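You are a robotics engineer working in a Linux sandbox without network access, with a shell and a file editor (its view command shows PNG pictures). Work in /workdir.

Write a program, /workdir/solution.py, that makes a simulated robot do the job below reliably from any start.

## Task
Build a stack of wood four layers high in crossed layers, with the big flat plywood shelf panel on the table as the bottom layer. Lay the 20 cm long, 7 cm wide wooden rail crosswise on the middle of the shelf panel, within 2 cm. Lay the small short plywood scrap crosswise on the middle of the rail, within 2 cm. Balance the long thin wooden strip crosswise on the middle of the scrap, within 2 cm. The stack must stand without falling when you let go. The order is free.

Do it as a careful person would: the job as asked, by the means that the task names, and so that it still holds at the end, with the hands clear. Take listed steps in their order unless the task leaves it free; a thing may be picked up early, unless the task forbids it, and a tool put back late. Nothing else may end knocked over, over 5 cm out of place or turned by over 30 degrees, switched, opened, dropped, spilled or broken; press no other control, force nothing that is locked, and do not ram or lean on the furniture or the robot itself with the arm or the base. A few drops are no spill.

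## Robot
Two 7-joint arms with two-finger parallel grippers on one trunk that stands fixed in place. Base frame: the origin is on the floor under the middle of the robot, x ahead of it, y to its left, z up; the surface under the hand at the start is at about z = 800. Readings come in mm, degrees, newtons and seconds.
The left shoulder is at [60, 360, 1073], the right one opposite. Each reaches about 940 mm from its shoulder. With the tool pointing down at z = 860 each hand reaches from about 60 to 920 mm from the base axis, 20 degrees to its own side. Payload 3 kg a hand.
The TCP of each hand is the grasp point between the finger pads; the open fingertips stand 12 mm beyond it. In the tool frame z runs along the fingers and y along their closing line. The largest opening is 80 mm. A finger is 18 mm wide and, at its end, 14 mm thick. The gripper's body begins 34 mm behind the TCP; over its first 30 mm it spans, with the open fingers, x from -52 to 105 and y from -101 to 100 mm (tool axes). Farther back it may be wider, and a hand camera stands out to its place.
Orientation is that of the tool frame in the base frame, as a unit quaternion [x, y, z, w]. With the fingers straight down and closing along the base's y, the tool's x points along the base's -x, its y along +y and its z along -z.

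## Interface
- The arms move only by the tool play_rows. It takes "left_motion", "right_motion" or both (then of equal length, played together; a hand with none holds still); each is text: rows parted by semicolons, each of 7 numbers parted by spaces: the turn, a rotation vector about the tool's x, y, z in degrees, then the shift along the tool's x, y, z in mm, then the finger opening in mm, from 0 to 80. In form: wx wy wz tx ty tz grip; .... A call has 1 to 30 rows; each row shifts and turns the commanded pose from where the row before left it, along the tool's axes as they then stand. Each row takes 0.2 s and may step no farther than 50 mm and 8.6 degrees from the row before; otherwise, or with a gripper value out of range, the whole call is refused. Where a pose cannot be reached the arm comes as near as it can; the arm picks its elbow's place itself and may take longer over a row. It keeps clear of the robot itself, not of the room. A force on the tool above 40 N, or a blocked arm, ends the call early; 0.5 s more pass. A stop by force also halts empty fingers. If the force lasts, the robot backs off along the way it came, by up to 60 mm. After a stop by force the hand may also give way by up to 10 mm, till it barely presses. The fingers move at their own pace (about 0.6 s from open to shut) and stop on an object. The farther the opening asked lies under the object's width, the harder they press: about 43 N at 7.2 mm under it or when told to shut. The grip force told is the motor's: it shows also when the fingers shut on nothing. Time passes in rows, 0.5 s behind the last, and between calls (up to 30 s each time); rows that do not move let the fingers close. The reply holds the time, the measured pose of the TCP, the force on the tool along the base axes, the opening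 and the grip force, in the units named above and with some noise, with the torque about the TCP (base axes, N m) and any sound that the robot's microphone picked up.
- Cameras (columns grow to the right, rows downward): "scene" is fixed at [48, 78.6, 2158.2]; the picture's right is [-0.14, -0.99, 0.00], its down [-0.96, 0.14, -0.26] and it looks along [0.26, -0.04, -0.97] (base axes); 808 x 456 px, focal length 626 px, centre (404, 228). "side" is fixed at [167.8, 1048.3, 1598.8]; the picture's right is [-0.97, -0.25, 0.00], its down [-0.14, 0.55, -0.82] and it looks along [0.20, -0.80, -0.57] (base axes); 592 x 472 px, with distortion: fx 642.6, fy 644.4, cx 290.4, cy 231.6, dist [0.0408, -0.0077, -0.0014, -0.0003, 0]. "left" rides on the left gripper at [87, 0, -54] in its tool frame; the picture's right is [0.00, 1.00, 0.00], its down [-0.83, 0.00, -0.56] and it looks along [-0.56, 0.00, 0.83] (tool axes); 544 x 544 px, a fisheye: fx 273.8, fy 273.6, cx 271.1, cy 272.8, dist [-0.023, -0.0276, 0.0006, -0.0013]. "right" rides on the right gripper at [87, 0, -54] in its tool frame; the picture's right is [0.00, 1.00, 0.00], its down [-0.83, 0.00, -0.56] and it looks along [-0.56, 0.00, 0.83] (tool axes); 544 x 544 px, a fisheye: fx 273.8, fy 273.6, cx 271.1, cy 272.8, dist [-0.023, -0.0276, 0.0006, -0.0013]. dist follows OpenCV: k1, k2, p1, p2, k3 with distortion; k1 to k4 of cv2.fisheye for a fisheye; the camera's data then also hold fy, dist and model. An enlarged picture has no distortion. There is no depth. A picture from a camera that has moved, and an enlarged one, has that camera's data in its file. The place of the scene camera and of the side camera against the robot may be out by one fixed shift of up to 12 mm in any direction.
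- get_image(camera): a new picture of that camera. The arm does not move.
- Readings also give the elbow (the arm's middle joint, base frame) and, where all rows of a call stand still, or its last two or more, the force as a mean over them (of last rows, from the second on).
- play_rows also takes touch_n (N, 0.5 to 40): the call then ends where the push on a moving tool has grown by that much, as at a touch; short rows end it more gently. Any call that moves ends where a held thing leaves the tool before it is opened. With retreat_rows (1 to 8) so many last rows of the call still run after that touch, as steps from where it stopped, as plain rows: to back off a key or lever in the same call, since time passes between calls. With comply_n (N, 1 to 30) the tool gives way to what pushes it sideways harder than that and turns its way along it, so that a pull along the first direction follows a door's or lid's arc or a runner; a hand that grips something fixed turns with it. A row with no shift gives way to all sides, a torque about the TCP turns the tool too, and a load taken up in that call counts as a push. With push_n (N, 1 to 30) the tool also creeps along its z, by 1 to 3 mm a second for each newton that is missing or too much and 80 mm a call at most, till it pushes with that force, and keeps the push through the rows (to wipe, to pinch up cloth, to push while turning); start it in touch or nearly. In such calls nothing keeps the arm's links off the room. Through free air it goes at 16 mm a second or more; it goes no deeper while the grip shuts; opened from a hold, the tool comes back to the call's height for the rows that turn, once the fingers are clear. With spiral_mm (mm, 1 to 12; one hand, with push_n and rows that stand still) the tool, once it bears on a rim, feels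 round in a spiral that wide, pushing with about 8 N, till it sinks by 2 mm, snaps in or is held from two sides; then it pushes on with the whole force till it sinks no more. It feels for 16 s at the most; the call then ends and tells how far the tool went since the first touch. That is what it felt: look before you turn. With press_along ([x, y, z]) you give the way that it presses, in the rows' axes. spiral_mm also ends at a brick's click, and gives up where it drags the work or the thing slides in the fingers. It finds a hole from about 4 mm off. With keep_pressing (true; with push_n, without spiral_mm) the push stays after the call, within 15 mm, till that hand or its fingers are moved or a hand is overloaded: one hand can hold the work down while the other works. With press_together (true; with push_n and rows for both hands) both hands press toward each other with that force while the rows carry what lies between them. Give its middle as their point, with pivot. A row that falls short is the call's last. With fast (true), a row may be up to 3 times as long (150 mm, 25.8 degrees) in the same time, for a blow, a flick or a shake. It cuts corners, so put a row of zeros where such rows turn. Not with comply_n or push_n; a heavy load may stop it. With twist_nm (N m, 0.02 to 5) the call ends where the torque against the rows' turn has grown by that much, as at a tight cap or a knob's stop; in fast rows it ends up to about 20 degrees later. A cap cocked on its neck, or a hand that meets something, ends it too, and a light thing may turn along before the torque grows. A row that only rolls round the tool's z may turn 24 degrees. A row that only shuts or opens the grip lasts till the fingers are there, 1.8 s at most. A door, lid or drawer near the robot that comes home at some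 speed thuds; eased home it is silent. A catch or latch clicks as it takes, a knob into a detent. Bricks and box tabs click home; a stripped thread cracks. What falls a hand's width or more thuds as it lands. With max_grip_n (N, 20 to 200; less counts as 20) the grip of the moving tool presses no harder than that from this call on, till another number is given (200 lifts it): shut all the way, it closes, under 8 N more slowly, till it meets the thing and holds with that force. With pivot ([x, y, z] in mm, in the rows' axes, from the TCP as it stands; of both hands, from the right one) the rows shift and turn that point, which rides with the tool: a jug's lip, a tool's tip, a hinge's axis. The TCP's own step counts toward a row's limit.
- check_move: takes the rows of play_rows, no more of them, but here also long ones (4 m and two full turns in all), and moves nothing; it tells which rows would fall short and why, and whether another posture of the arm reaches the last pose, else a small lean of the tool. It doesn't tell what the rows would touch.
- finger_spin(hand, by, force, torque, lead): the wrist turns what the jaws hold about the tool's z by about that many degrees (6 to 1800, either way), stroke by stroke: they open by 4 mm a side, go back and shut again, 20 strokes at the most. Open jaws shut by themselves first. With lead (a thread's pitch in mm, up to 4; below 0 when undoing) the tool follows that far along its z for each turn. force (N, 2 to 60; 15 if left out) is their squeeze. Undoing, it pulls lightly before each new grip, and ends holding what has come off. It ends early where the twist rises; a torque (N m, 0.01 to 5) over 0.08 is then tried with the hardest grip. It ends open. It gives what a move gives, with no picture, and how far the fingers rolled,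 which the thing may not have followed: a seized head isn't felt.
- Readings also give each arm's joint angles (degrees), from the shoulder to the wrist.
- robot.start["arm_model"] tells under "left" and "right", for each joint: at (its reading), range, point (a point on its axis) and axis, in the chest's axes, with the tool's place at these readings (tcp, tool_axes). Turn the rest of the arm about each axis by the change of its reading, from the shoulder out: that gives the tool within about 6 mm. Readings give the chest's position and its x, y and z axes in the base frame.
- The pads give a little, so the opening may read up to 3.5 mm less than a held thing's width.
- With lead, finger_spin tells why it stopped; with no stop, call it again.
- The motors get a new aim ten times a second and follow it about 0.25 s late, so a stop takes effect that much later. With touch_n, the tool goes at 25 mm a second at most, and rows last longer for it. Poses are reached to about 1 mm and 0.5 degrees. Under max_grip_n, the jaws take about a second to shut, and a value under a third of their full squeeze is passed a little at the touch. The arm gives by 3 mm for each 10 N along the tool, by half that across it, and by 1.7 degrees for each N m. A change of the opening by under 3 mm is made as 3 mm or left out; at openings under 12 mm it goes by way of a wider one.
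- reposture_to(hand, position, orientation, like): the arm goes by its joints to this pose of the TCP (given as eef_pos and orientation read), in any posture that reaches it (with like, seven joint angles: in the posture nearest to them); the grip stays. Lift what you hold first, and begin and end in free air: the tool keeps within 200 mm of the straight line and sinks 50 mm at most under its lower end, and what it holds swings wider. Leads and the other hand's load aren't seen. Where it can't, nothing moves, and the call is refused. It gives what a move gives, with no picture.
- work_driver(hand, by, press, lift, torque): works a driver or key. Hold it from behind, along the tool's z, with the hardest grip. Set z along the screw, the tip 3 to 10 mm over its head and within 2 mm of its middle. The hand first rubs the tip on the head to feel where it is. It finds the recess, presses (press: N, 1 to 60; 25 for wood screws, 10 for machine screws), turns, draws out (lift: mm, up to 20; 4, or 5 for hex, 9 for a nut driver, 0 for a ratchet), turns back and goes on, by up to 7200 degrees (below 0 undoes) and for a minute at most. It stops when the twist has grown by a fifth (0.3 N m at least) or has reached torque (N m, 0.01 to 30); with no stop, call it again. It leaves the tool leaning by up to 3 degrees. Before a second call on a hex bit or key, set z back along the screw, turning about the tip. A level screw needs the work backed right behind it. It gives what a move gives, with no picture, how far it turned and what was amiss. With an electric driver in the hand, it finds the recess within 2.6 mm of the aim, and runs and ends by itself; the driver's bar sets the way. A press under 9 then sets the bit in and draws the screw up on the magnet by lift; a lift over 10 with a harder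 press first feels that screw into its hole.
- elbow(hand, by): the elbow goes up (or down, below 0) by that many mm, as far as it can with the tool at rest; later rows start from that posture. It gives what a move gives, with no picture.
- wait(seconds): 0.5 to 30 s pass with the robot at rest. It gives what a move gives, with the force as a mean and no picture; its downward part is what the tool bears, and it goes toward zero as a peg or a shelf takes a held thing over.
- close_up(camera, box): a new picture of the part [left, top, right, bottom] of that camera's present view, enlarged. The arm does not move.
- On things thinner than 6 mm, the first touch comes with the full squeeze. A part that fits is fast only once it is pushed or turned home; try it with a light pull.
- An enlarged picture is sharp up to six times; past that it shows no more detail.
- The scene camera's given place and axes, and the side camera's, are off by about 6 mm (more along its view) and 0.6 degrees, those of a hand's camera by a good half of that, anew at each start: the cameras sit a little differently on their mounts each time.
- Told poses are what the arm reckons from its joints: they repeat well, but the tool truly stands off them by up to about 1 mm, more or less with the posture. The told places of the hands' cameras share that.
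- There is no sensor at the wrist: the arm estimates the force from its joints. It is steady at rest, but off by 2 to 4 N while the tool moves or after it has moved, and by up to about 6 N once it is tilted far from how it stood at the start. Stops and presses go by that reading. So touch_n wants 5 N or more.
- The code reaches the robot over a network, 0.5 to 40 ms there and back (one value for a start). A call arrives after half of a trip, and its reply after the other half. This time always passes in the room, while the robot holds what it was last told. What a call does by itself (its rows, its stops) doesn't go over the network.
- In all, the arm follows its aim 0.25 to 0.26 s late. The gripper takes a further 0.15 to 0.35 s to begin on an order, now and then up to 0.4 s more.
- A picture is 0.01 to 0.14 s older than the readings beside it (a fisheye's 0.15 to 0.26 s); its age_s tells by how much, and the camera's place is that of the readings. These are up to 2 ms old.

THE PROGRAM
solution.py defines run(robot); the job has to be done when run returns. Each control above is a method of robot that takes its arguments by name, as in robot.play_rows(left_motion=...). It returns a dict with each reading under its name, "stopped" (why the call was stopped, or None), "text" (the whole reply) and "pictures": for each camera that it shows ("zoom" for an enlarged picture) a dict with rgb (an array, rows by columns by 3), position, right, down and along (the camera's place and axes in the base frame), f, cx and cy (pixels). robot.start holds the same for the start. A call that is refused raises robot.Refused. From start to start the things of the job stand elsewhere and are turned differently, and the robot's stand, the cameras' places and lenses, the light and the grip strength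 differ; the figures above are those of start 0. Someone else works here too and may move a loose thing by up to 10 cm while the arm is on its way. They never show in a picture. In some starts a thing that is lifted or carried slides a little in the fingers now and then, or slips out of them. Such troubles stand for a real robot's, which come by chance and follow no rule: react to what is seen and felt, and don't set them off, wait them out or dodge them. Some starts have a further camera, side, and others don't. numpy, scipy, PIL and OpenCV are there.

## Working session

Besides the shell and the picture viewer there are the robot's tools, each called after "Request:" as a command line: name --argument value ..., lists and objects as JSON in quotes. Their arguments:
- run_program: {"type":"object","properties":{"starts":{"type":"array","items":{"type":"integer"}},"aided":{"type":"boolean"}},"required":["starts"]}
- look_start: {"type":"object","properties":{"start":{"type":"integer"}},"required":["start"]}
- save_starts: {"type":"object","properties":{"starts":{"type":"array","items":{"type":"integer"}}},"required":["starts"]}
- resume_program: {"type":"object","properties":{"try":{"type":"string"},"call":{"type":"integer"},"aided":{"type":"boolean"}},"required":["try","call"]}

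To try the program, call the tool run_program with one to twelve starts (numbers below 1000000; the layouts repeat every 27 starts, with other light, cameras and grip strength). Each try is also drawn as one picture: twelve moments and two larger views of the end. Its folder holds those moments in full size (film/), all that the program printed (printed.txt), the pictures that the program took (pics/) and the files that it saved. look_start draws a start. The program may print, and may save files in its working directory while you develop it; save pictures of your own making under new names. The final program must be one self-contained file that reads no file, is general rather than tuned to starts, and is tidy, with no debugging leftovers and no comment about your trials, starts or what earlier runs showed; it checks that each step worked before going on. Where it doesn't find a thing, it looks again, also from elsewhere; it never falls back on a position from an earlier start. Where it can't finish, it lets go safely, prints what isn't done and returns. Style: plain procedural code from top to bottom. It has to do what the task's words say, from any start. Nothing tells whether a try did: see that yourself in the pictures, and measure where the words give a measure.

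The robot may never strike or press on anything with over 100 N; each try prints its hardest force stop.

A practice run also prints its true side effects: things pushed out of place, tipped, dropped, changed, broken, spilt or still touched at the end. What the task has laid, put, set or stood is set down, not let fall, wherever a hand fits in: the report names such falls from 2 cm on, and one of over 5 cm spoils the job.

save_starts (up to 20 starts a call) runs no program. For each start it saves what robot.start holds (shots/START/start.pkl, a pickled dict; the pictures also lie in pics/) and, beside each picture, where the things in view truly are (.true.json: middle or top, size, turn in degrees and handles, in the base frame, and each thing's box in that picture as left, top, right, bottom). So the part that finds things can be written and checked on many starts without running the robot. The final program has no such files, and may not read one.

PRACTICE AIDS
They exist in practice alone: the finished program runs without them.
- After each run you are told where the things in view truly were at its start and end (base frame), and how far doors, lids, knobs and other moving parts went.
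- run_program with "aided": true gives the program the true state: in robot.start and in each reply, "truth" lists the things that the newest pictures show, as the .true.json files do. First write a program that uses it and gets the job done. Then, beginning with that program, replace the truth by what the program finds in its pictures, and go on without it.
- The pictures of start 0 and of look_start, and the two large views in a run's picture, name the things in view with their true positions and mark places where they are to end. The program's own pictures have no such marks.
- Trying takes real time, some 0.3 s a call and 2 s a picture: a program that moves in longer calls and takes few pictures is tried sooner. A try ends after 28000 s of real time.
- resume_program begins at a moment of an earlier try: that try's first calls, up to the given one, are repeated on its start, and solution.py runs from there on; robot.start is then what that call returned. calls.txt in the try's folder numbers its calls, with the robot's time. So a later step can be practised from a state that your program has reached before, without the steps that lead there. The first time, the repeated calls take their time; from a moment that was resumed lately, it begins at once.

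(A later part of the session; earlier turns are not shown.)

Request:
run_program --starts '[189,190,191,193,194,195,197,201,203]'

```text
start 189: the program ran to its end; ended at 261 s after 152 calls; force stops 0; side effects: none; picture: runs/036_start189/film.png
truly, at the start (base frame, mm): fir rail middle [306.0, 131.0, 809.0], turned 180.0 degrees; plywood shelf panel middle [360.0, -170.0, 809.0], turned 90.0 degrees; plywood scrap middle [662.0, 325.0, 809.0], turned 180.0 degrees; fir trim strip middle [439.0, 281.0, 806.0], turned 180.0 degrees; beige brad nailer trigger middle [550.0, 31.0, 960.0], slid to -0.0 (shut 0.0, open 7.0); brad nailer middle [556.0, 59.0, 966.0], turned 78.0 degrees; pack two left latch middle [506.0, 17.0, 824.0], turned to -0.0 degrees (shut 0.0, open 8.0); screw carton lid middle [656.0, 217.0, 1035.0], turned to 147.1 degrees (shut 0.0, open 175.0); battery pack middle [545.0, 9.0, 821.0], turned 78.0 degrees; beige brad nailer safety tip middle [582.0, 182.0, 1058.0], slid to -0.0 (shut 0.0, open 7.0); pack two right latch middle [584.0, 1.0, 824.0], turned to -0.0 degrees (shut 0.0, open 8.0); screw carton second flap middle [749.0, 243.0, 1023.0], turned to 36.0 degrees (shut 0.0, open 170.0); beige brad nailer depth dial middle [597.0, 149.0, 1068.0], turned to 90.0 degrees (shut 0.0, open 180.0); beige impact driver square bit middle [677.0, 42.0, 1008.0], turned to 0.0 degrees (shut 0.0, open 360.0); tape measure middle [515.0, 165.0, 833.0], turned 160.0 degrees; glue bottle middle [645.0, -56.0, 817.0], turned -12.0 degrees
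truly, at the end (base frame, mm): fir rail middle [361.0, -169.0, 827.0], turned -180.0 degrees; plywood shelf panel middle [360.0, -170.0, 809.0], turned 90.0 degrees; plywood scrap middle [360.0, -170.0, 845.0], turned 90.0 degrees; fir trim strip middle [360.0, -169.0, 860.0], turned -180.0 degrees; beige brad nailer trigger middle [550.0, 31.0, 960.0], slid to -0.0 (shut 0.0, open 7.0); brad nailer middle [556.0, 59.0, 966.0], turned 78.0 degrees; pack two left latch middle [506.0, 17.0, 824.0], turned to -0.0 degrees (shut 0.0, open 8.0); battery pack middle [545.0, 9.0, 821.0], turned 78.0 degrees; pack two right latch middle [584.0, 1.0, 824.0], turned to -0.0 degrees (shut 0.0, open 8.0); beige brad nailer depth dial middle [597.0, 149.0, 1068.0], turned to 90.0 degrees (shut 0.0, open 180.0); beige impact driver square bit middle [677.0, 42.0, 1008.0], turned to 0.0 degrees (shut 0.0, open 360.0); glue bottle middle [645.0, -56.0, 817.0], turned -12.0 degrees; beige brad nailer safety tip middle [582.0, 182.0, 1058.0], slid to -0.0 (shut 0.0, open 7.0); tape measure middle [515.0, 165.0, 833.0], turned 160.0 degrees; beige impact driver direction switch middle [733.0, -61.0, 971.0], slid to 4.0 (shut -4.0, open 4.0); glue bottle cap middle [659.0, 10.0, 817.0], turned -12.0 degrees
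truly, parts that move: beige brad nailer trigger slides from 0 (shut) to 7 (open) mm: -0 at the start, -0 to -0 on the way, -0 at the end; pack two left latch turns from 0 (shut) to 8 (open) degrees: -0 at the start, -0 to -0 on the way, -0 at the end; screw carton lid turns from 0 (shut) to 175 (open) degrees: 147.1 at the start, 147.1 to 147.1 on the way, 147.1 at the end; beige brad nailer safety tip slides from 0 (shut) to 7 (open) mm: -0 at the start, -0 to -0 on the way, -0 at the end; pack two right latch turns from 0 (shut) to 8 (open) degrees: -0 at the start, -0 to -0 on the way, -0 at the end; screw carton second flap turns from 0 (shut) to 170 (open) degrees: 36 at the start, 36 to 36 on the way, 36 at the end; beige brad nailer depth dial turns from 0 (shut) to 180 (open) degrees: 90 at the start, 90 to 90 on the way, 90 at the end; beige impact driver square bit turns from 0 (shut) to 360 (open) degrees: 0 at the start, 0 to 0 on the way, 0 at the end
The stack stands.

start 190: the program ran to its end; ended at 233 s after 133 calls; force stops 0; side effects: none; picture: runs/036_start190/film.png
truly, at the start (base frame, mm): fir rail middle [376.0, 134.0, 809.0], turned -180.0 degrees; plywood shelf panel middle [410.0, -170.0, 809.0], turned 90.0 degrees; plywood scrap middle [698.0, 368.0, 809.0], turned -180.0 degrees; fir trim strip middle [431.0, 366.0, 806.0], turned 180.0 degrees; brad nailer middle [606.0, 59.0, 966.0], turned 78.0 degrees; beige brad nailer trigger middle [600.0, 31.0, 960.0], slid to -0.0 (shut 0.0, open 7.0); pack two left latch middle [556.0, 17.0, 824.0], turned to -0.0 degrees (shut 0.0, open 8.0); beige brad nailer depth dial middle [647.0, 149.0, 1068.0], turned to 90.0 degrees (shut 0.0, open 180.0);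 battery pack middle [595.0, 9.0, 821.0], turned 78.0 degrees; beige brad nailer safety tip middle [632.0, 182.0, 1058.0], slid to -0.0 (shut 0.0, open 7.0); pack two right latch middle [634.0, 1.0, 824.0], turned to -0.0 degrees (shut 0.0, open 8.0); beige impact driver square bit middle [727.0, 42.0, 1008.0], turned to 0.0 degrees (shut 0.0, open 360.0); tape measure middle [565.0, 165.0, 833.0], turned 160.0 degrees; glue bottle middle [695.0, -56.0, 817.0], turned -12.0 degrees; glue bottle cap middle [709.0, 10.0, 817.0], turned -12.0 degrees; screw carton lid middle [706.0, 217.0, 1035.0], turned to 147.1 degrees (shut 0.0, open 175.0)
truly, at the end (base frame, mm): fir rail middle [410.0, -169.0, 827.0], turned -180.0 degrees; plywood shelf panel middle [410.0, -170.0, 809.0], turned 90.0 degrees; plywood scrap middle [409.0, -171.0, 845.0], turned 90.0 degrees; fir trim strip middle [408.0, -170.0, 860.0], turned -180.0 degrees; beige brad nailer trigger middle [600.0, 31.0, 960.0], slid to -0.0 (shut 0.0, open 7.0); brad nailer middle [606.0, 59.0, 966.0], turned 78.0 degrees; pack two left latch middle [556.0, 17.0, 824.0], turned to -0.0 degrees (shut 0.0, open 8.0); battery pack middle [595.0, 9.0, 821.0], turned 78.0 degrees; pack two right latch middle [634.0, 1.0, 824.0], turned to -0.0 degrees (shut 0.0, open 8.0); beige brad nailer depth dial middle [647.0, 149.0, 1068.0], turned to 90.0 degrees (shut 0.0, open 180.0); beige impact driver square bit middle [727.0, 42.0, 1008.0], turned to 0.0 degrees (shut 0.0, open 360.0); glue bottle middle [695.0, -56.0, 817.0], turned -12.0 degrees; beige brad nailer safety tip middle [632.0, 182.0, 1058.0], slid to -0.0 (shut 0.0, open 7.0); tape measure middle [565.0, 165.0, 833.0], turned 160.0 degrees; glue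 bottle cap middle [709.0, 10.0, 817.0], turned -12.0 degrees; beige impact driver trigger middle [785.0, -57.0, 949.0], slid to -0.0 (shut 0.0, open 7.0)
truly, parts that move: beige brad nailer trigger slides from 0 (shut) to 7 (open) mm: -0 at the start, -0 to -0 on the way, -0 at the end; pack two left latch turns from 0 (shut) to 8 (open) degrees: -0 at the start, -0 to -0 on the way, -0 at the end; beige brad nailer depth dial turns from 0 (shut) to 180 (open) degrees: 90 at the start, 90 to 90 on the way, 90 at the end; beige brad nailer safety tip slides from 0 (shut) to 7 (open) mm: -0 at the start, -0 to -0 on the way, -0 at the end; pack two right latch turns from 0 (shut) to 8 (open) degrees: -0 at the start, -0 to -0 on the way, -0 at the end; beige impact driver square bit turns from 0 (shut) to 360 (open) degrees: 0 at the start, 0 to 0 on the way, 0 at the end; screw carton lid turns from 0 (shut) to 175 (open) degrees: 147.1 at the start, 147.1 to 147.1 on the way, 147.1 at the end; screw carton second flap turns from 0 (shut) to 170 (open) degrees: 36 at the start, 36 to 36 on the way, 36 at the end
The stack stands.

start 191: the program ran to its end; ended at 359 s after 221 calls; force stops 0; side effects: none; picture: runs/036_start191/film.png
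truly, at the start (base frame, mm): fir rail middle [413.0, 324.0, 809.0], turned -180.0 degrees; plywood shelf panel middle [410.0, -120.0, 809.0], turned 90.0 degrees; plywood scrap middle [639.0, 304.0, 809.0], turned -180.0 degrees; fir trim strip middle [522.0, 417.0, 806.0], turned -180.0 degrees; beige brad nailer trigger middle [600.0, 82.0, 960.0], slid to -0.0 (shut 0.0, open 7.0); brad nailer middle [606.0, 110.0, 966.0], turned 78.0 degrees; pack two left latch middle [556.0, 67.0, 824.0], turned to -0.0 degrees (shut 0.0, open 8.0); battery pack middle [595.0, 59.0, 821.0], turned 78.0 degrees; pack two right latch middle [634.0, 51.0, 824.0], turned to -0.0 degrees (shut 0.0, open 8.0); beige impact driver square bit middle [727.0, 92.0, 1008.0], turned to 0.0 degrees (shut 0.0, open 360.0); beige brad nailer depth dial middle [647.0, 199.0, 1068.0], turned to 90.0 degrees (shut 0.0, open 180.0); beige brad nailer safety tip middle [632.0, 232.0, 1058.0], slid to -0.0 (shut 0.0, open 7.0); glue bottle middle [695.0, -5.0, 817.0], turned -12.0 degrees; beige impact driver direction switch middle [783.0, -11.0, 971.0], slid to 4.0 (shut -4.0, open 4.0); tape measure middle [565.0, 215.0, 833.0], turned 160.0 degrees; beige impact driver trigger middle [786.0, -6.0, 949.0], slid to -0.0 (shut 0.0, open 7.0)
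truly, at the end (base frame, mm): fir rail middle [410.0, -120.0, 827.0], turned -180.0 degrees; plywood shelf panel middle [410.0, -120.0, 809.0], turned 90.0 degrees; plywood scrap middle [409.0, -121.0, 845.0], turned 90.0 degrees; fir trim strip middle [409.0, -122.0, 860.0], turned -179.0 degrees; beige brad nailer trigger middle [600.0, 82.0, 960.0], slid to -0.0 (shut 0.0, open 7.0); brad nailer middle [606.0, 110.0, 966.0], turned 78.0 degrees; pack two left latch middle [556.0, 67.0, 824.0], turned to -0.0 degrees (shut 0.0, open 8.0); battery pack middle [595.0, 59.0, 821.0], turned 78.0 degrees; pack two right latch middle [634.0, 51.0, 824.0], turned to -0.0 degrees (shut 0.0, open 8.0); beige brad nailer depth dial middle [647.0, 199.0, 1068.0], turned to 90.0 degrees (shut 0.0, open 180.0); beige impact driver square bit middle [727.0, 92.0, 1008.0], turned to 0.0 degrees (shut 0.0, open 360.0); glue bottle middle [695.0, -5.0, 817.0], turned -12.0 degrees; beige brad nailer safety tip middle [632.0, 232.0, 1058.0], slid to -0.0 (shut 0.0, open 7.0); tape measure middle [565.0, 215.0, 833.0], turned 160.0 degrees; beige impact driver direction switch middle [783.0, -11.0, 971.0], slid to 4.0 (shut -4.0, open 4.0); glue bottle cap middle [709.0, 61.0, 817.0], turned -12.0 degrees
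truly, parts that move: beige brad nailer trigger slides from 0 (shut) to 7 (open) mm: -0 at the start, -0 to -0 on the way, -0 at the end; pack two left latch turns from 0 (shut) to 8 (open) degrees: -0 at the start, -0 to -0 on the way, -0 at the end; pack two right latch turns from 0 (shut) to 8 (open) degrees: -0 at the start, -0 to -0 on the way, -0 at the end; beige impact driver square bit turns from 0 (shut) to 360 (open) degrees: 0 at the start, 0 to 0 on the way, 0 at the end; beige brad nailer depth dial turns from 0 (shut) to 180 (open) degrees: 90 at the start, 90 to 90 on the way, 90 at the end; beige brad nailer safety tip slides from 0 (shut) to 7 (open) mm: -0 at the start, -0 to -0 on the way, -0 at the end; beige impact driver direction switch slides from -4 (shut) to 4 (open) mm: 4 at the start, 4 to 4 on the way, 4 at the end; beige impact driver trigger slides from 0 (shut) to 7 (open) mm: -0 at the start, -0 to -0 on the way, -0 at the end
The stack stands.

start 193: the program ran to its end; ended at 238 s after 138 calls; force stops 0; side effects: none; picture: runs/036_start193/film.png
truly, at the start (base frame, mm): fir rail middle [426.0, 297.0, 809.0], turned -180.0 degrees; plywood shelf panel middle [372.0, -119.0, 809.0], turned 89.0 degrees; plywood scrap middle [716.0, 356.0, 809.0], turned 180.0 degrees; fir trim strip middle [457.0, 233.0, 806.0], turned 180.0 degrees; brad nailer middle [606.0, 59.0, 966.0], turned 78.0 degrees; beige brad nailer trigger middle [600.0, 31.0, 960.0], slid to -0.0 (shut 0.0, open 7.0); beige brad nailer safety tip middle [632.0, 182.0, 1058.0], slid to -0.0 (shut 0.0, open 7.0); pack two left latch middle [556.0, 17.0, 824.0], turned to -0.0 degrees (shut 0.0, open 8.0); beige brad nailer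 depth dial middle [647.0, 149.0, 1068.0], turned to 90.0 degrees (shut 0.0, open 180.0); battery pack middle [595.0, 9.0, 821.0], turned 78.0 degrees; screw carton lid middle [706.0, 217.0, 1035.0], turned to 147.1 degrees (shut 0.0, open 175.0); pack two right latch middle [634.0, 1.0, 824.0], turned to -0.0 degrees (shut 0.0, open 8.0); beige impact driver square bit middle [727.0, 42.0, 1008.0], turned to 0.0 degrees (shut 0.0, open 360.0); tape measure middle [565.0, 165.0, 833.0], turned 160.0 degrees; screw carton second flap middle [799.0, 243.0, 1023.0], turned to 36.0 degrees (shut 0.0, open 170.0); glue bottle middle [695.0, -56.0, 817.0], turned -12.0 degrees
truly, at the end (base frame, mm): fir rail middle [371.0, -118.0, 827.0], turned 179.0 degrees; plywood shelf panel middle [372.0, -119.0, 809.0], turned 89.0 degrees; plywood scrap middle [371.0, -117.0, 845.0], turned 89.0 degrees; fir trim strip middle [370.0, -117.0, 860.0], turned 179.0 degrees; brad nailer middle [606.0, 59.0, 966.0], turned 78.0 degrees; pack two left latch middle [556.0, 17.0, 824.0], turned to -0.0 degrees (shut 0.0, open 8.0); battery pack middle [595.0, 9.0, 821.0], turned 78.0 degrees; pack two right latch middle [634.0, 1.0, 824.0], turned to -0.0 degrees (shut 0.0, open 8.0); beige brad nailer depth dial middle [647.0, 149.0, 1068.0], turned to 90.0 degrees (shut 0.0, open 180.0); beige brad nailer safety tip middle [632.0, 182.0, 1058.0], slid to -0.0 (shut 0.0, open 7.0); tape measure middle [565.0, 165.0, 833.0], turned 160.0 degrees; beige impact driver square bit middle [727.0, 42.0, 1008.0], turned to 0.0 degrees (shut 0.0, open 360.0); glue bottle middle [695.0, -56.0, 817.0], turned -12.0 degrees; glue bottle cap middle [709.0, 10.0, 817.0], turned -12.0 degrees;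 beige impact driver trigger middle [785.0, -57.0, 949.0], slid to -0.0 (shut 0.0, open 7.0); screw carton lid middle [706.0, 217.0, 1035.0], turned to 147.1 degrees (shut 0.0, open 175.0)
truly, parts that move: beige brad nailer trigger slides from 0 (shut) to 7 (open) mm: -0 at the start, -0 to -0 on the way, -0 at the end; beige brad nailer safety tip slides from 0 (shut) to 7 (open) mm: -0 at the start, -0 to -0 on the way, -0 at the end; pack two left latch turns from 0 (shut) to 8 (open) degrees: -0 at the start, -0 to -0 on the way, -0 at the end; beige brad nailer depth dial turns from 0 (shut) to 180 (open) degrees: 90 at the start, 90 to 90 on the way, 90 at the end; screw carton lid turns from 0 (shut) to 175 (open) degrees: 147.1 at the start, 147.1 to 147.1 on the way, 147.1 at the end; pack two right latch turns from 0 (shut) to 8 (open) degrees: -0 at the start, -0 to -0 on the way, -0 at the end; beige impact driver square bit turns from 0 (shut) to 360 (open) degrees: 0 at the start, 0 to 0 on the way, 0 at the end; screw carton second flap turns from 0 (shut) to 170 (open) degrees: 36 at the start, 36 to 36 on the way, 36 at the end
The stack stands.

start 194: the program ran to its end; ended at 312 s after 189 calls; force stops 0; side effects: none; picture: runs/036_start194/film.png
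truly, at the start (base frame, mm): fir rail middle [327.0, 213.0, 809.0], turned -180.0 degrees; plywood shelf panel middle [315.0, -116.0, 809.0], turned 89.0 degrees; plywood scrap middle [605.0, 265.0, 809.0], turned 180.0 degrees; fir trim strip middle [329.0, 368.0, 806.0], turned 180.0 degrees; brad nailer middle [556.0, 59.0, 966.0], turned 78.0 degrees; beige brad nailer trigger middle [550.0, 31.0, 960.0], slid to -0.0 (shut 0.0, open 7.0); beige brad nailer depth dial middle [597.0, 149.0, 1068.0], turned to 90.0 degrees (shut 0.0, open 180.0); beige brad nailer safety tip middle [582.0, 182.0, 1058.0], slid to -0.0 (shut 0.0, open 7.0); beige impact driver square bit middle [677.0, 42.0, 1008.0], turned to 0.0 degrees (shut 0.0, open 360.0); pack two left latch middle [506.0, 17.0, 824.0], turned to -0.0 degrees (shut 0.0, open 8.0); battery pack middle [545.0, 9.0, 821.0], turned 78.0 degrees; screw carton lid middle [656.0, 217.0, 1035.0], turned to 147.1 degrees (shut 0.0, open 175.0); pack two right latch middle [584.0, 1.0, 824.0], turned to -0.0 degrees (shut 0.0, open 8.0); beige impact driver trigger middle [735.0, -57.0, 949.0], slid to -0.0 (shut 0.0, open 7.0); impact driver middle [738.0, -61.0, 942.0], turned 120.0 degrees; screw carton first flap middle [728.0, 147.0, 1030.0], turned to 55.0 degrees (shut 0.0, open 170.0)
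truly, at the end (base frame, mm): fir rail middle [315.0, -116.0, 827.0], turned 178.0 degrees; plywood shelf panel middle [315.0, -116.0, 809.0], turned 89.0 degrees; plywood scrap middle [315.0, -121.0, 845.0], turned 89.0 degrees; fir trim strip middle [314.0, -122.0, 860.0], turned 179.0 degrees; brad nailer middle [556.0, 59.0, 966.0], turned 78.0 degrees; pack two left latch middle [506.0, 17.0, 824.0], turned to -0.0 degrees (shut 0.0, open 8.0); battery pack middle [545.0, 9.0, 821.0], turned 78.0 degrees; pack two right latch middle [584.0, 1.0, 824.0], turned to -0.0 degrees (shut 0.0, open 8.0); beige brad nailer depth dial middle [597.0, 149.0, 1068.0], turned to 90.0 degrees (shut 0.0, open 180.0); beige brad nailer safety tip middle [582.0, 182.0, 1058.0], slid to -0.0 (shut 0.0, open 7.0); tape measure middle [515.0, 165.0, 833.0], turned 160.0 degrees; beige impact driver square bit middle [677.0, 42.0, 1008.0], turned to 0.0 degrees (shut 0.0, open 360.0); glue bottle middle [645.0, -56.0, 817.0], turned -12.0 degrees; glue bottle cap middle [659.0, 10.0, 817.0], turned -12.0 degrees; beige impact driver direction switch middle [733.0, -61.0, 971.0], slid to 4.0 (shut -4.0, open 4.0); beige impact driver trigger middle [735.0, -57.0, 949.0], slid to -0.0 (shut 0.0, open 7.0)
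truly, parts that move: beige brad nailer trigger slides from 0 (shut) to 7 (open) mm: -0 at the start, -0 to -0 on the way, -0 at the end; beige brad nailer depth dial turns from 0 (shut) to 180 (open) degrees: 90 at the start, 90 to 90 on the way, 90 at the end; beige brad nailer safety tip slides from 0 (shut) to 7 (open) mm: -0 at the start, -0 to -0 on the way, -0 at the end; beige impact driver square bit turns from 0 (shut) to 360 (open) degrees: 0 at the start, 0 to 0 on the way, 0 at the end; pack two left latch turns from 0 (shut) to 8 (open) degrees: -0 at the start, -0 to -0 on the way, -0 at the end; screw carton lid turns from 0 (shut) to 175 (open) degrees: 147.1 at the start, 147.1 to 147.1 on the way, 147.1 at the end; pack two right latch turns from 0 (shut) to 8 (open) degrees: -0 at the start, -0 to -0 on the way, -0 at the end; beige impact driver trigger slides from 0 (shut) to 7 (open) mm: -0 at the start, -0 to -0 on the way, -0 at the end
The stack stands.

start 195: the program ran to its end; ended at 321 s after 169 calls; force stops 0; side effects: none; picture: runs/036_start195/film.png
truly, at the start (base frame, mm): fir rail middle [597.0, 186.0, 809.0], turned 180.0 degrees; plywood shelf panel middle [607.0, -139.0, 809.0], turned -91.0 degrees; plywood scrap middle [899.0, 297.0, 809.0], turned 180.0 degrees; fir trim strip middle [691.0, 327.0, 806.0], turned 180.0 degrees; beige brad nailer safety tip middle [882.0, 182.0, 1058.0], slid to -0.0 (shut 0.0, open 7.0); tape measure middle [815.0, 165.0, 833.0], turned 160.0 degrees
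truly, at the end (base frame, mm): fir rail middle [609.0, -138.0, 827.0], turned 179.0 degrees; plywood shelf panel middle [607.0, -139.0, 809.0], turned -91.0 degrees; plywood scrap middle [609.0, -139.0, 845.0], turned 88.0 degrees; fir trim strip middle [609.0, -139.0, 860.0], turned 178.0 degrees; beige brad nailer trigger middle [850.0, 31.0, 960.0], slid to -0.0 (shut 0.0, open 7.0); brad nailer middle [856.0, 59.0, 966.0], turned 78.0 degrees; pack two left latch middle [806.0, 17.0, 824.0], turned to -0.0 degrees (shut 0.0, open 8.0); battery pack middle [845.0, 9.0, 821.0], turned 78.0 degrees; beige brad nailer depth dial middle [897.0, 149.0, 1068.0], turned to 90.0 degrees (shut 0.0, open 180.0); tape measure middle [815.0, 165.0, 833.0], turned 160.0 degrees; beige brad nailer safety tip middle [882.0, 182.0, 1058.0], slid to -0.0 (shut 0.0, open 7.0); beige impact driver square bit middle [977.0, 42.0, 1008.0], turned to 0.0 degrees (shut 0.0, open 360.0); glue bottle middle [945.0, -56.0, 817.0], turned -12.0 degrees; glue bottle cap middle [959.0, 10.0, 817.0], turned -12.0 degrees; beige impact driver trigger middle [1035.0, -57.0, 949.0], slid to -0.0 (shut 0.0, open 7.0)
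truly, parts that move: beige brad nailer safety tip slides from 0 (shut) to 7 (open) mm: -0 at the start, -0 to -0 on the way, -0 at the end; beige brad nailer depth dial turns from 0 (shut) to 180 (open) degrees: 90 at the start, 90 to 90 on the way, 90 at the end; screw carton lid turns from 0 (shut) to 175 (open) degrees: 147.1 at the start, 147.1 to 147.1 on the way, 147.1 at the end; screw carton second flap turns from 0 (shut) to 170 (open) degrees: 36 at the start, 36 to 36 on the way, 36 at the end; screw carton first flap turns from 0 (shut) to 170 (open) degrees: 55 at the start, 55 to 55 on the way, 55 at the end; beige brad nailer trigger slides from 0 (shut) to 7 (open) mm: -0 at the start, -0 to -0 on the way, -0 at the end; beige impact driver square bit turns from 0 (shut) to 360 (open) degrees: 0 at the start, 0 to 0 on the way, 0 at the end; pack two left latch turns from 0 (shut) to 8 (open) degrees: -0 at the start, -0 to -0 on the way, -0 at the end
The stack stands.

start 197: the program ran to its end; ended at 251 s after 140 calls; force stops 0; side effects: none; picture: runs/036_start197/film.png
truly, at the start (base frame, mm): fir rail middle [411.0, 186.0, 809.0], turned -180.0 degrees; plywood shelf panel middle [369.0, -170.0, 809.0], turned -88.0 degrees; plywood scrap middle [759.0, 414.0, 809.0], turned 180.0 degrees; fir trim strip middle [410.0, 344.0, 806.0], turned 180.0 degrees; brad nailer middle [606.0, 109.0, 966.0], turned 78.0 degrees; beige brad nailer trigger middle [600.0, 81.0, 960.0], slid to -0.0 (shut 0.0, open 7.0); beige brad nailer depth dial middle [647.0, 199.0, 1068.0], turned to 90.0 degrees (shut 0.0, open 180.0); beige impact driver square bit middle [727.0, 92.0, 1008.0], turned to 0.0 degrees (shut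 0.0, open 360.0); pack two left latch middle [556.0, 67.0, 824.0], turned to -0.0 degrees (shut 0.0, open 8.0); beige brad nailer safety tip middle [632.0, 232.0, 1058.0], slid to -0.0 (shut 0.0, open 7.0); battery pack middle [595.0, 59.0, 821.0], turned 78.0 degrees; pack two right latch middle [634.0, 51.0, 824.0], turned to -0.0 degrees (shut 0.0, open 8.0); beige impact driver direction switch middle [783.0, -11.0, 971.0], slid to 4.0 (shut -4.0, open 4.0); screw carton lid middle [706.0, 267.0, 1035.0], turned to 147.1 degrees (shut 0.0, open 175.0); tape measure middle [565.0, 215.0, 833.0], turned 160.0 degrees; impact driver middle [788.0, -11.0, 942.0], turned 120.0 degrees
truly, at the end (base frame, mm): fir rail middle [368.0, -170.0, 827.0], turned -178.0 degrees; plywood shelf panel middle [369.0, -170.0, 809.0], turned -88.0 degrees; plywood scrap middle [368.0, -170.0, 845.0], turned 92.0 degrees; fir trim strip middle [368.0, -170.0, 860.0], turned -178.0 degrees; beige brad nailer trigger middle [600.0, 81.0, 960.0], slid to -0.0 (shut 0.0, open 7.0); brad nailer middle [606.0, 109.0, 966.0], turned 78.0 degrees; pack two left latch middle [556.0, 67.0, 824.0], turned to -0.0 degrees (shut 0.0, open 8.0); battery pack middle [595.0, 59.0, 821.0], turned 78.0 degrees; pack two right latch middle [634.0, 51.0, 824.0], turned to -0.0 degrees (shut 0.0, open 8.0); glue bottle middle [695.0, -6.0, 817.0], turned -12.0 degrees; beige impact driver square bit middle [727.0, 92.0, 1008.0], turned to 0.0 degrees (shut 0.0, open 360.0); beige brad nailer depth dial middle [647.0, 199.0, 1068.0], turned to 90.0 degrees (shut 0.0, open 180.0); tape measure middle [565.0, 215.0, 833.0], turned 160.0 degrees; beige brad nailer safety tip middle [632.0, 232.0, 1058.0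], slid to -0.0 (shut 0.0, open 7.0); beige impact driver direction switch middle [783.0, -11.0, 971.0], slid to 4.0 (shut -4.0, open 4.0); glue bottle cap middle [709.0, 60.0, 817.0], turned -12.0 degrees
truly, parts that move: beige brad nailer trigger slides from 0 (shut) to 7 (open) mm: -0 at the start, -0 to -0 on the way, -0 at the end; beige brad nailer depth dial turns from 0 (shut) to 180 (open) degrees: 90 at the start, 90 to 90 on the way, 90 at the end; beige impact driver square bit turns from 0 (shut) to 360 (open) degrees: 0 at the start, 0 to 0 on the way, 0 at the end; pack two left latch turns from 0 (shut) to 8 (open) degrees: -0 at the start, -0 to -0 on the way, -0 at the end; beige brad nailer safety tip slides from 0 (shut) to 7 (open) mm: -0 at the start, -0 to -0 on the way, -0 at the end; pack two right latch turns from 0 (shut) to 8 (open) degrees: -0 at the start, -0 to -0 on the way, -0 at the end; beige impact driver direction switch slides from -4 (shut) to 4 (open) mm: 4 at the start, 4 to 4 on the way, 4 at the end; screw carton lid turns from 0 (shut) to 175 (open) degrees: 147.1 at the start, 147.1 to 147.1 on the way, 147.1 at the end
The stack stands.

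start 201: the program ran to its end; ended at 292 s after 175 calls; force stops 0; side effects: none; picture: runs/036_start201/film.png
truly, at the start (base frame, mm): fir rail middle [377.0, 354.0, 809.0], turned -180.0 degrees; plywood shelf panel middle [410.0, -170.0, 809.0], turned 90.0 degrees; plywood scrap middle [564.0, 330.0, 809.0], turned -180.0 degrees; fir trim strip middle [395.0, 291.0, 806.0], turned -180.0 degrees; brad nailer middle [606.0, 60.0, 966.0], turned 78.0 degrees; beige brad nailer trigger middle [600.0, 32.0, 960.0], slid to -0.0 (shut 0.0, open 7.0); beige brad nailer depth dial middle [647.0, 149.0, 1068.0], turned to 90.0 degrees (shut 0.0, open 180.0); beige brad nailer safety tip middle [632.0, 182.0, 1058.0], slid to -0.0 (shut 0.0, open 7.0); pack two left latch middle [556.0, 17.0, 824.0], turned to -0.0 degrees (shut 0.0, open 8.0); beige impact driver square bit middle [727.0, 42.0, 1008.0], turned to 0.0 degrees (shut 0.0, open 360.0); battery pack middle [595.0, 9.0, 821.0], turned 78.0 degrees; pack two right latch middle [634.0, 1.0, 824.0], turned to -0.0 degrees (shut 0.0, open 8.0); tape measure middle [565.0, 165.0, 833.0], turned 160.0 degrees; screw carton lid middle [706.0, 217.0, 1035.0], turned to 147.1 degrees (shut 0.0, open 175.0); screw carton first flap middle [778.0, 148.0, 1030.0], turned to 55.0 degrees (shut 0.0, open 170.0); beige impact driver trigger middle [786.0, -56.0, 949.0], slid to -0.0 (shut 0.0, open 7.0)
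truly, at the end (base frame, mm): fir rail middle [409.0, -171.0, 827.0], turned -180.0 degrees; plywood shelf panel middle [410.0, -170.0, 809.0], turned 90.0 degrees; plywood scrap middle [410.0, -172.0, 845.0], turned 90.0 degrees; fir trim strip middle [409.0, -173.0, 860.0], turned 180.0 degrees; beige brad nailer trigger middle [600.0, 32.0, 960.0], slid to -0.0 (shut 0.0, open 7.0); brad nailer middle [606.0, 60.0, 966.0], turned 78.0 degrees; pack two left latch middle [556.0, 17.0, 824.0], turned to -0.0 degrees (shut 0.0, open 8.0); battery pack middle [595.0, 9.0, 821.0], turned 78.0 degrees; pack two right latch middle [634.0, 1.0, 824.0], turned to -0.0 degrees (shut 0.0, open 8.0); beige brad nailer depth dial middle [647.0, 149.0, 1068.0], turned to 90.0 degrees (shut 0.0, open 180.0); beige impact driver square bit middle [727.0, 42.0, 1008.0], turned to 0.0 degrees (shut 0.0, open 360.0); glue bottle middle [695.0, -55.0, 817.0], turned -12.0 degrees; beige brad nailer safety tip middle [632.0, 182.0, 1058.0], slid to -0.0 (shut 0.0, open 7.0); tape measure middle [565.0, 165.0, 833.0], turned 160.0 degrees; beige impact driver direction switch middle [783.0, -61.0, 971.0], slid to 4.0 (shut -4.0, open 4.0); glue bottle cap middle [709.0, 11.0, 817.0], turned -12.0 degrees
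truly, parts that move: beige brad nailer trigger slides from 0 (shut) to 7 (open) mm: -0 at the start, -0 to -0 on the way, -0 at the end; beige brad nailer depth dial turns from 0 (shut) to 180 (open) degrees: 90 at the start, 90 to 90 on the way, 90 at the end; beige brad nailer safety tip slides from 0 (shut) to 7 (open) mm: -0 at the start, -0 to -0 on the way, -0 at the end; pack two left latch turns from 0 (shut) to 8 (open) degrees: -0 at the start, -0 to -0 on the way, -0 at the end; beige impact driver square bit turns from 0 (shut) to 360 (open) degrees: 0 at the start, 0 to 0 on the way, 0 at the end; pack two right latch turns from 0 (shut) to 8 (open) degrees: -0 at the start, -0 to -0 on the way, -0 at the end; screw carton lid turns from 0 (shut) to 175 (open) degrees: 147.1 at the start, 147.1 to 147.1 on the way, 147.1 at the end; screw carton first flap turns from 0 (shut) to 170 (open) degrees: 55 at the start, 55 to 55 on the way, 55 at the end
The stack stands.

start 203: the program ran to its end; ended at 327 s after 200 calls; force stops 0; side effects: none; picture: runs/036_start203/film.png
truly, at the start (base frame, mm): fir rail middle [357.0, 149.0, 809.0], turned 180.0 degrees; plywood shelf panel middle [410.0, -170.0, 809.0], turned 90.0 degrees; plywood scrap middle [638.0, 349.0, 809.0], turned 180.0 degrees; fir trim strip middle [417.0, 234.0, 806.0], turned 180.0 degrees; brad nailer middle [606.0, 59.0, 966.0], turned 78.0 degrees; beige brad nailer trigger middle [600.0, 31.0, 960.0], slid to -0.0 (shut 0.0, open 7.0); beige brad nailer safety tip middle [632.0, 182.0, 1058.0], slid to -0.0 (shut 0.0, open 7.0); screw carton lid middle [706.0, 217.0, 1035.0], turned to 147.1 degrees (shut 0.0, open 175.0); beige brad nailer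 depth dial middle [647.0, 149.0, 1068.0], turned to 90.0 degrees (shut 0.0, open 180.0); pack two left latch middle [556.0, 17.0, 824.0], turned to -0.0 degrees (shut 0.0, open 8.0); tape measure middle [565.0, 165.0, 833.0], turned 160.0 degrees; battery pack middle [595.0, 9.0, 821.0], turned 78.0 degrees; beige impact driver square bit middle [727.0, 42.0, 1008.0], turned to 0.0 degrees (shut 0.0, open 360.0); pack two right latch middle [634.0, 1.0, 824.0], turned to -0.0 degrees (shut 0.0, open 8.0); screw carton second flap middle [799.0, 243.0, 1023.0], turned to 36.0 degrees (shut 0.0, open 170.0); beige impact driver direction switch middle [783.0, -61.0, 971.0], slid to 4.0 (shut -4.0, open 4.0)
truly, at the end (base frame, mm): fir rail middle [411.0, -170.0, 827.0], turned -180.0 degrees; plywood shelf panel middle [410.0, -170.0, 809.0], turned 90.0 degrees; plywood scrap middle [411.0, -170.0, 845.0], turned 90.0 degrees; fir trim strip middle [412.0, -169.0, 860.0], turned 180.0 degrees; beige brad nailer trigger middle [600.0, 31.0, 960.0], slid to -0.0 (shut 0.0, open 7.0); brad nailer middle [606.0, 59.0, 966.0], turned 78.0 degrees; pack two left latch middle [556.0, 17.0, 824.0], turned to -0.0 degrees (shut 0.0, open 8.0); battery pack middle [595.0, 9.0, 821.0], turned 78.0 degrees; pack two right latch middle [634.0, 1.0, 824.0], turned to -0.0 degrees (shut 0.0, open 8.0); beige brad nailer depth dial middle [647.0, 149.0, 1068.0], turned to 90.0 degrees (shut 0.0, open 180.0); beige impact driver square bit middle [727.0, 42.0, 1008.0], turned to 0.0 degrees (shut 0.0, open 360.0); glue bottle middle [695.0, -56.0, 817.0], turned -12.0 degrees; beige brad nailer safety tip middle [632.0, 182.0, 1058.0], slid to -0.0 (shut 0.0, open 7.0); tape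 measure middle [565.0, 165.0, 833.0], turned 160.0 degrees; beige impact driver direction switch middle [783.0, -61.0, 971.0], slid to 4.0 (shut -4.0, open 4.0); glue bottle cap middle [709.0, 10.0, 817.0], turned -12.0 degrees
truly, parts that move: beige brad nailer trigger slides from 0 (shut) to 7 (open) mm: -0 at the start, -0 to -0 on the way, -0 at the end; beige brad nailer safety tip slides from 0 (shut) to 7 (open) mm: -0 at the start, -0 to -0 on the way, -0 at the end; screw carton lid turns from 0 (shut) to 175 (open) degrees: 147.1 at the start, 147.1 to 147.1 on the way, 147.1 at the end; beige brad nailer depth dial turns from 0 (shut) to 180 (open) degrees: 90 at the start, 90 to 90 on the way, 90 at the end; pack two left latch turns from 0 (shut) to 8 (open) degrees: -0 at the start, -0 to -0 on the way, -0 at the end; beige impact driver square bit turns from 0 (shut) to 360 (open) degrees: 0 at the start, 0 to 0 on the way, 0 at the end; pack two right latch turns from 0 (shut) to 8 (open) degrees: -0 at the start, -0 to -0 on the way, -0 at the end; screw carton second flap turns from 0 (shut) to 170 (open) degrees: 36 at the start, 36 to 36 on the way, 36 at the end
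The stack stands.
```

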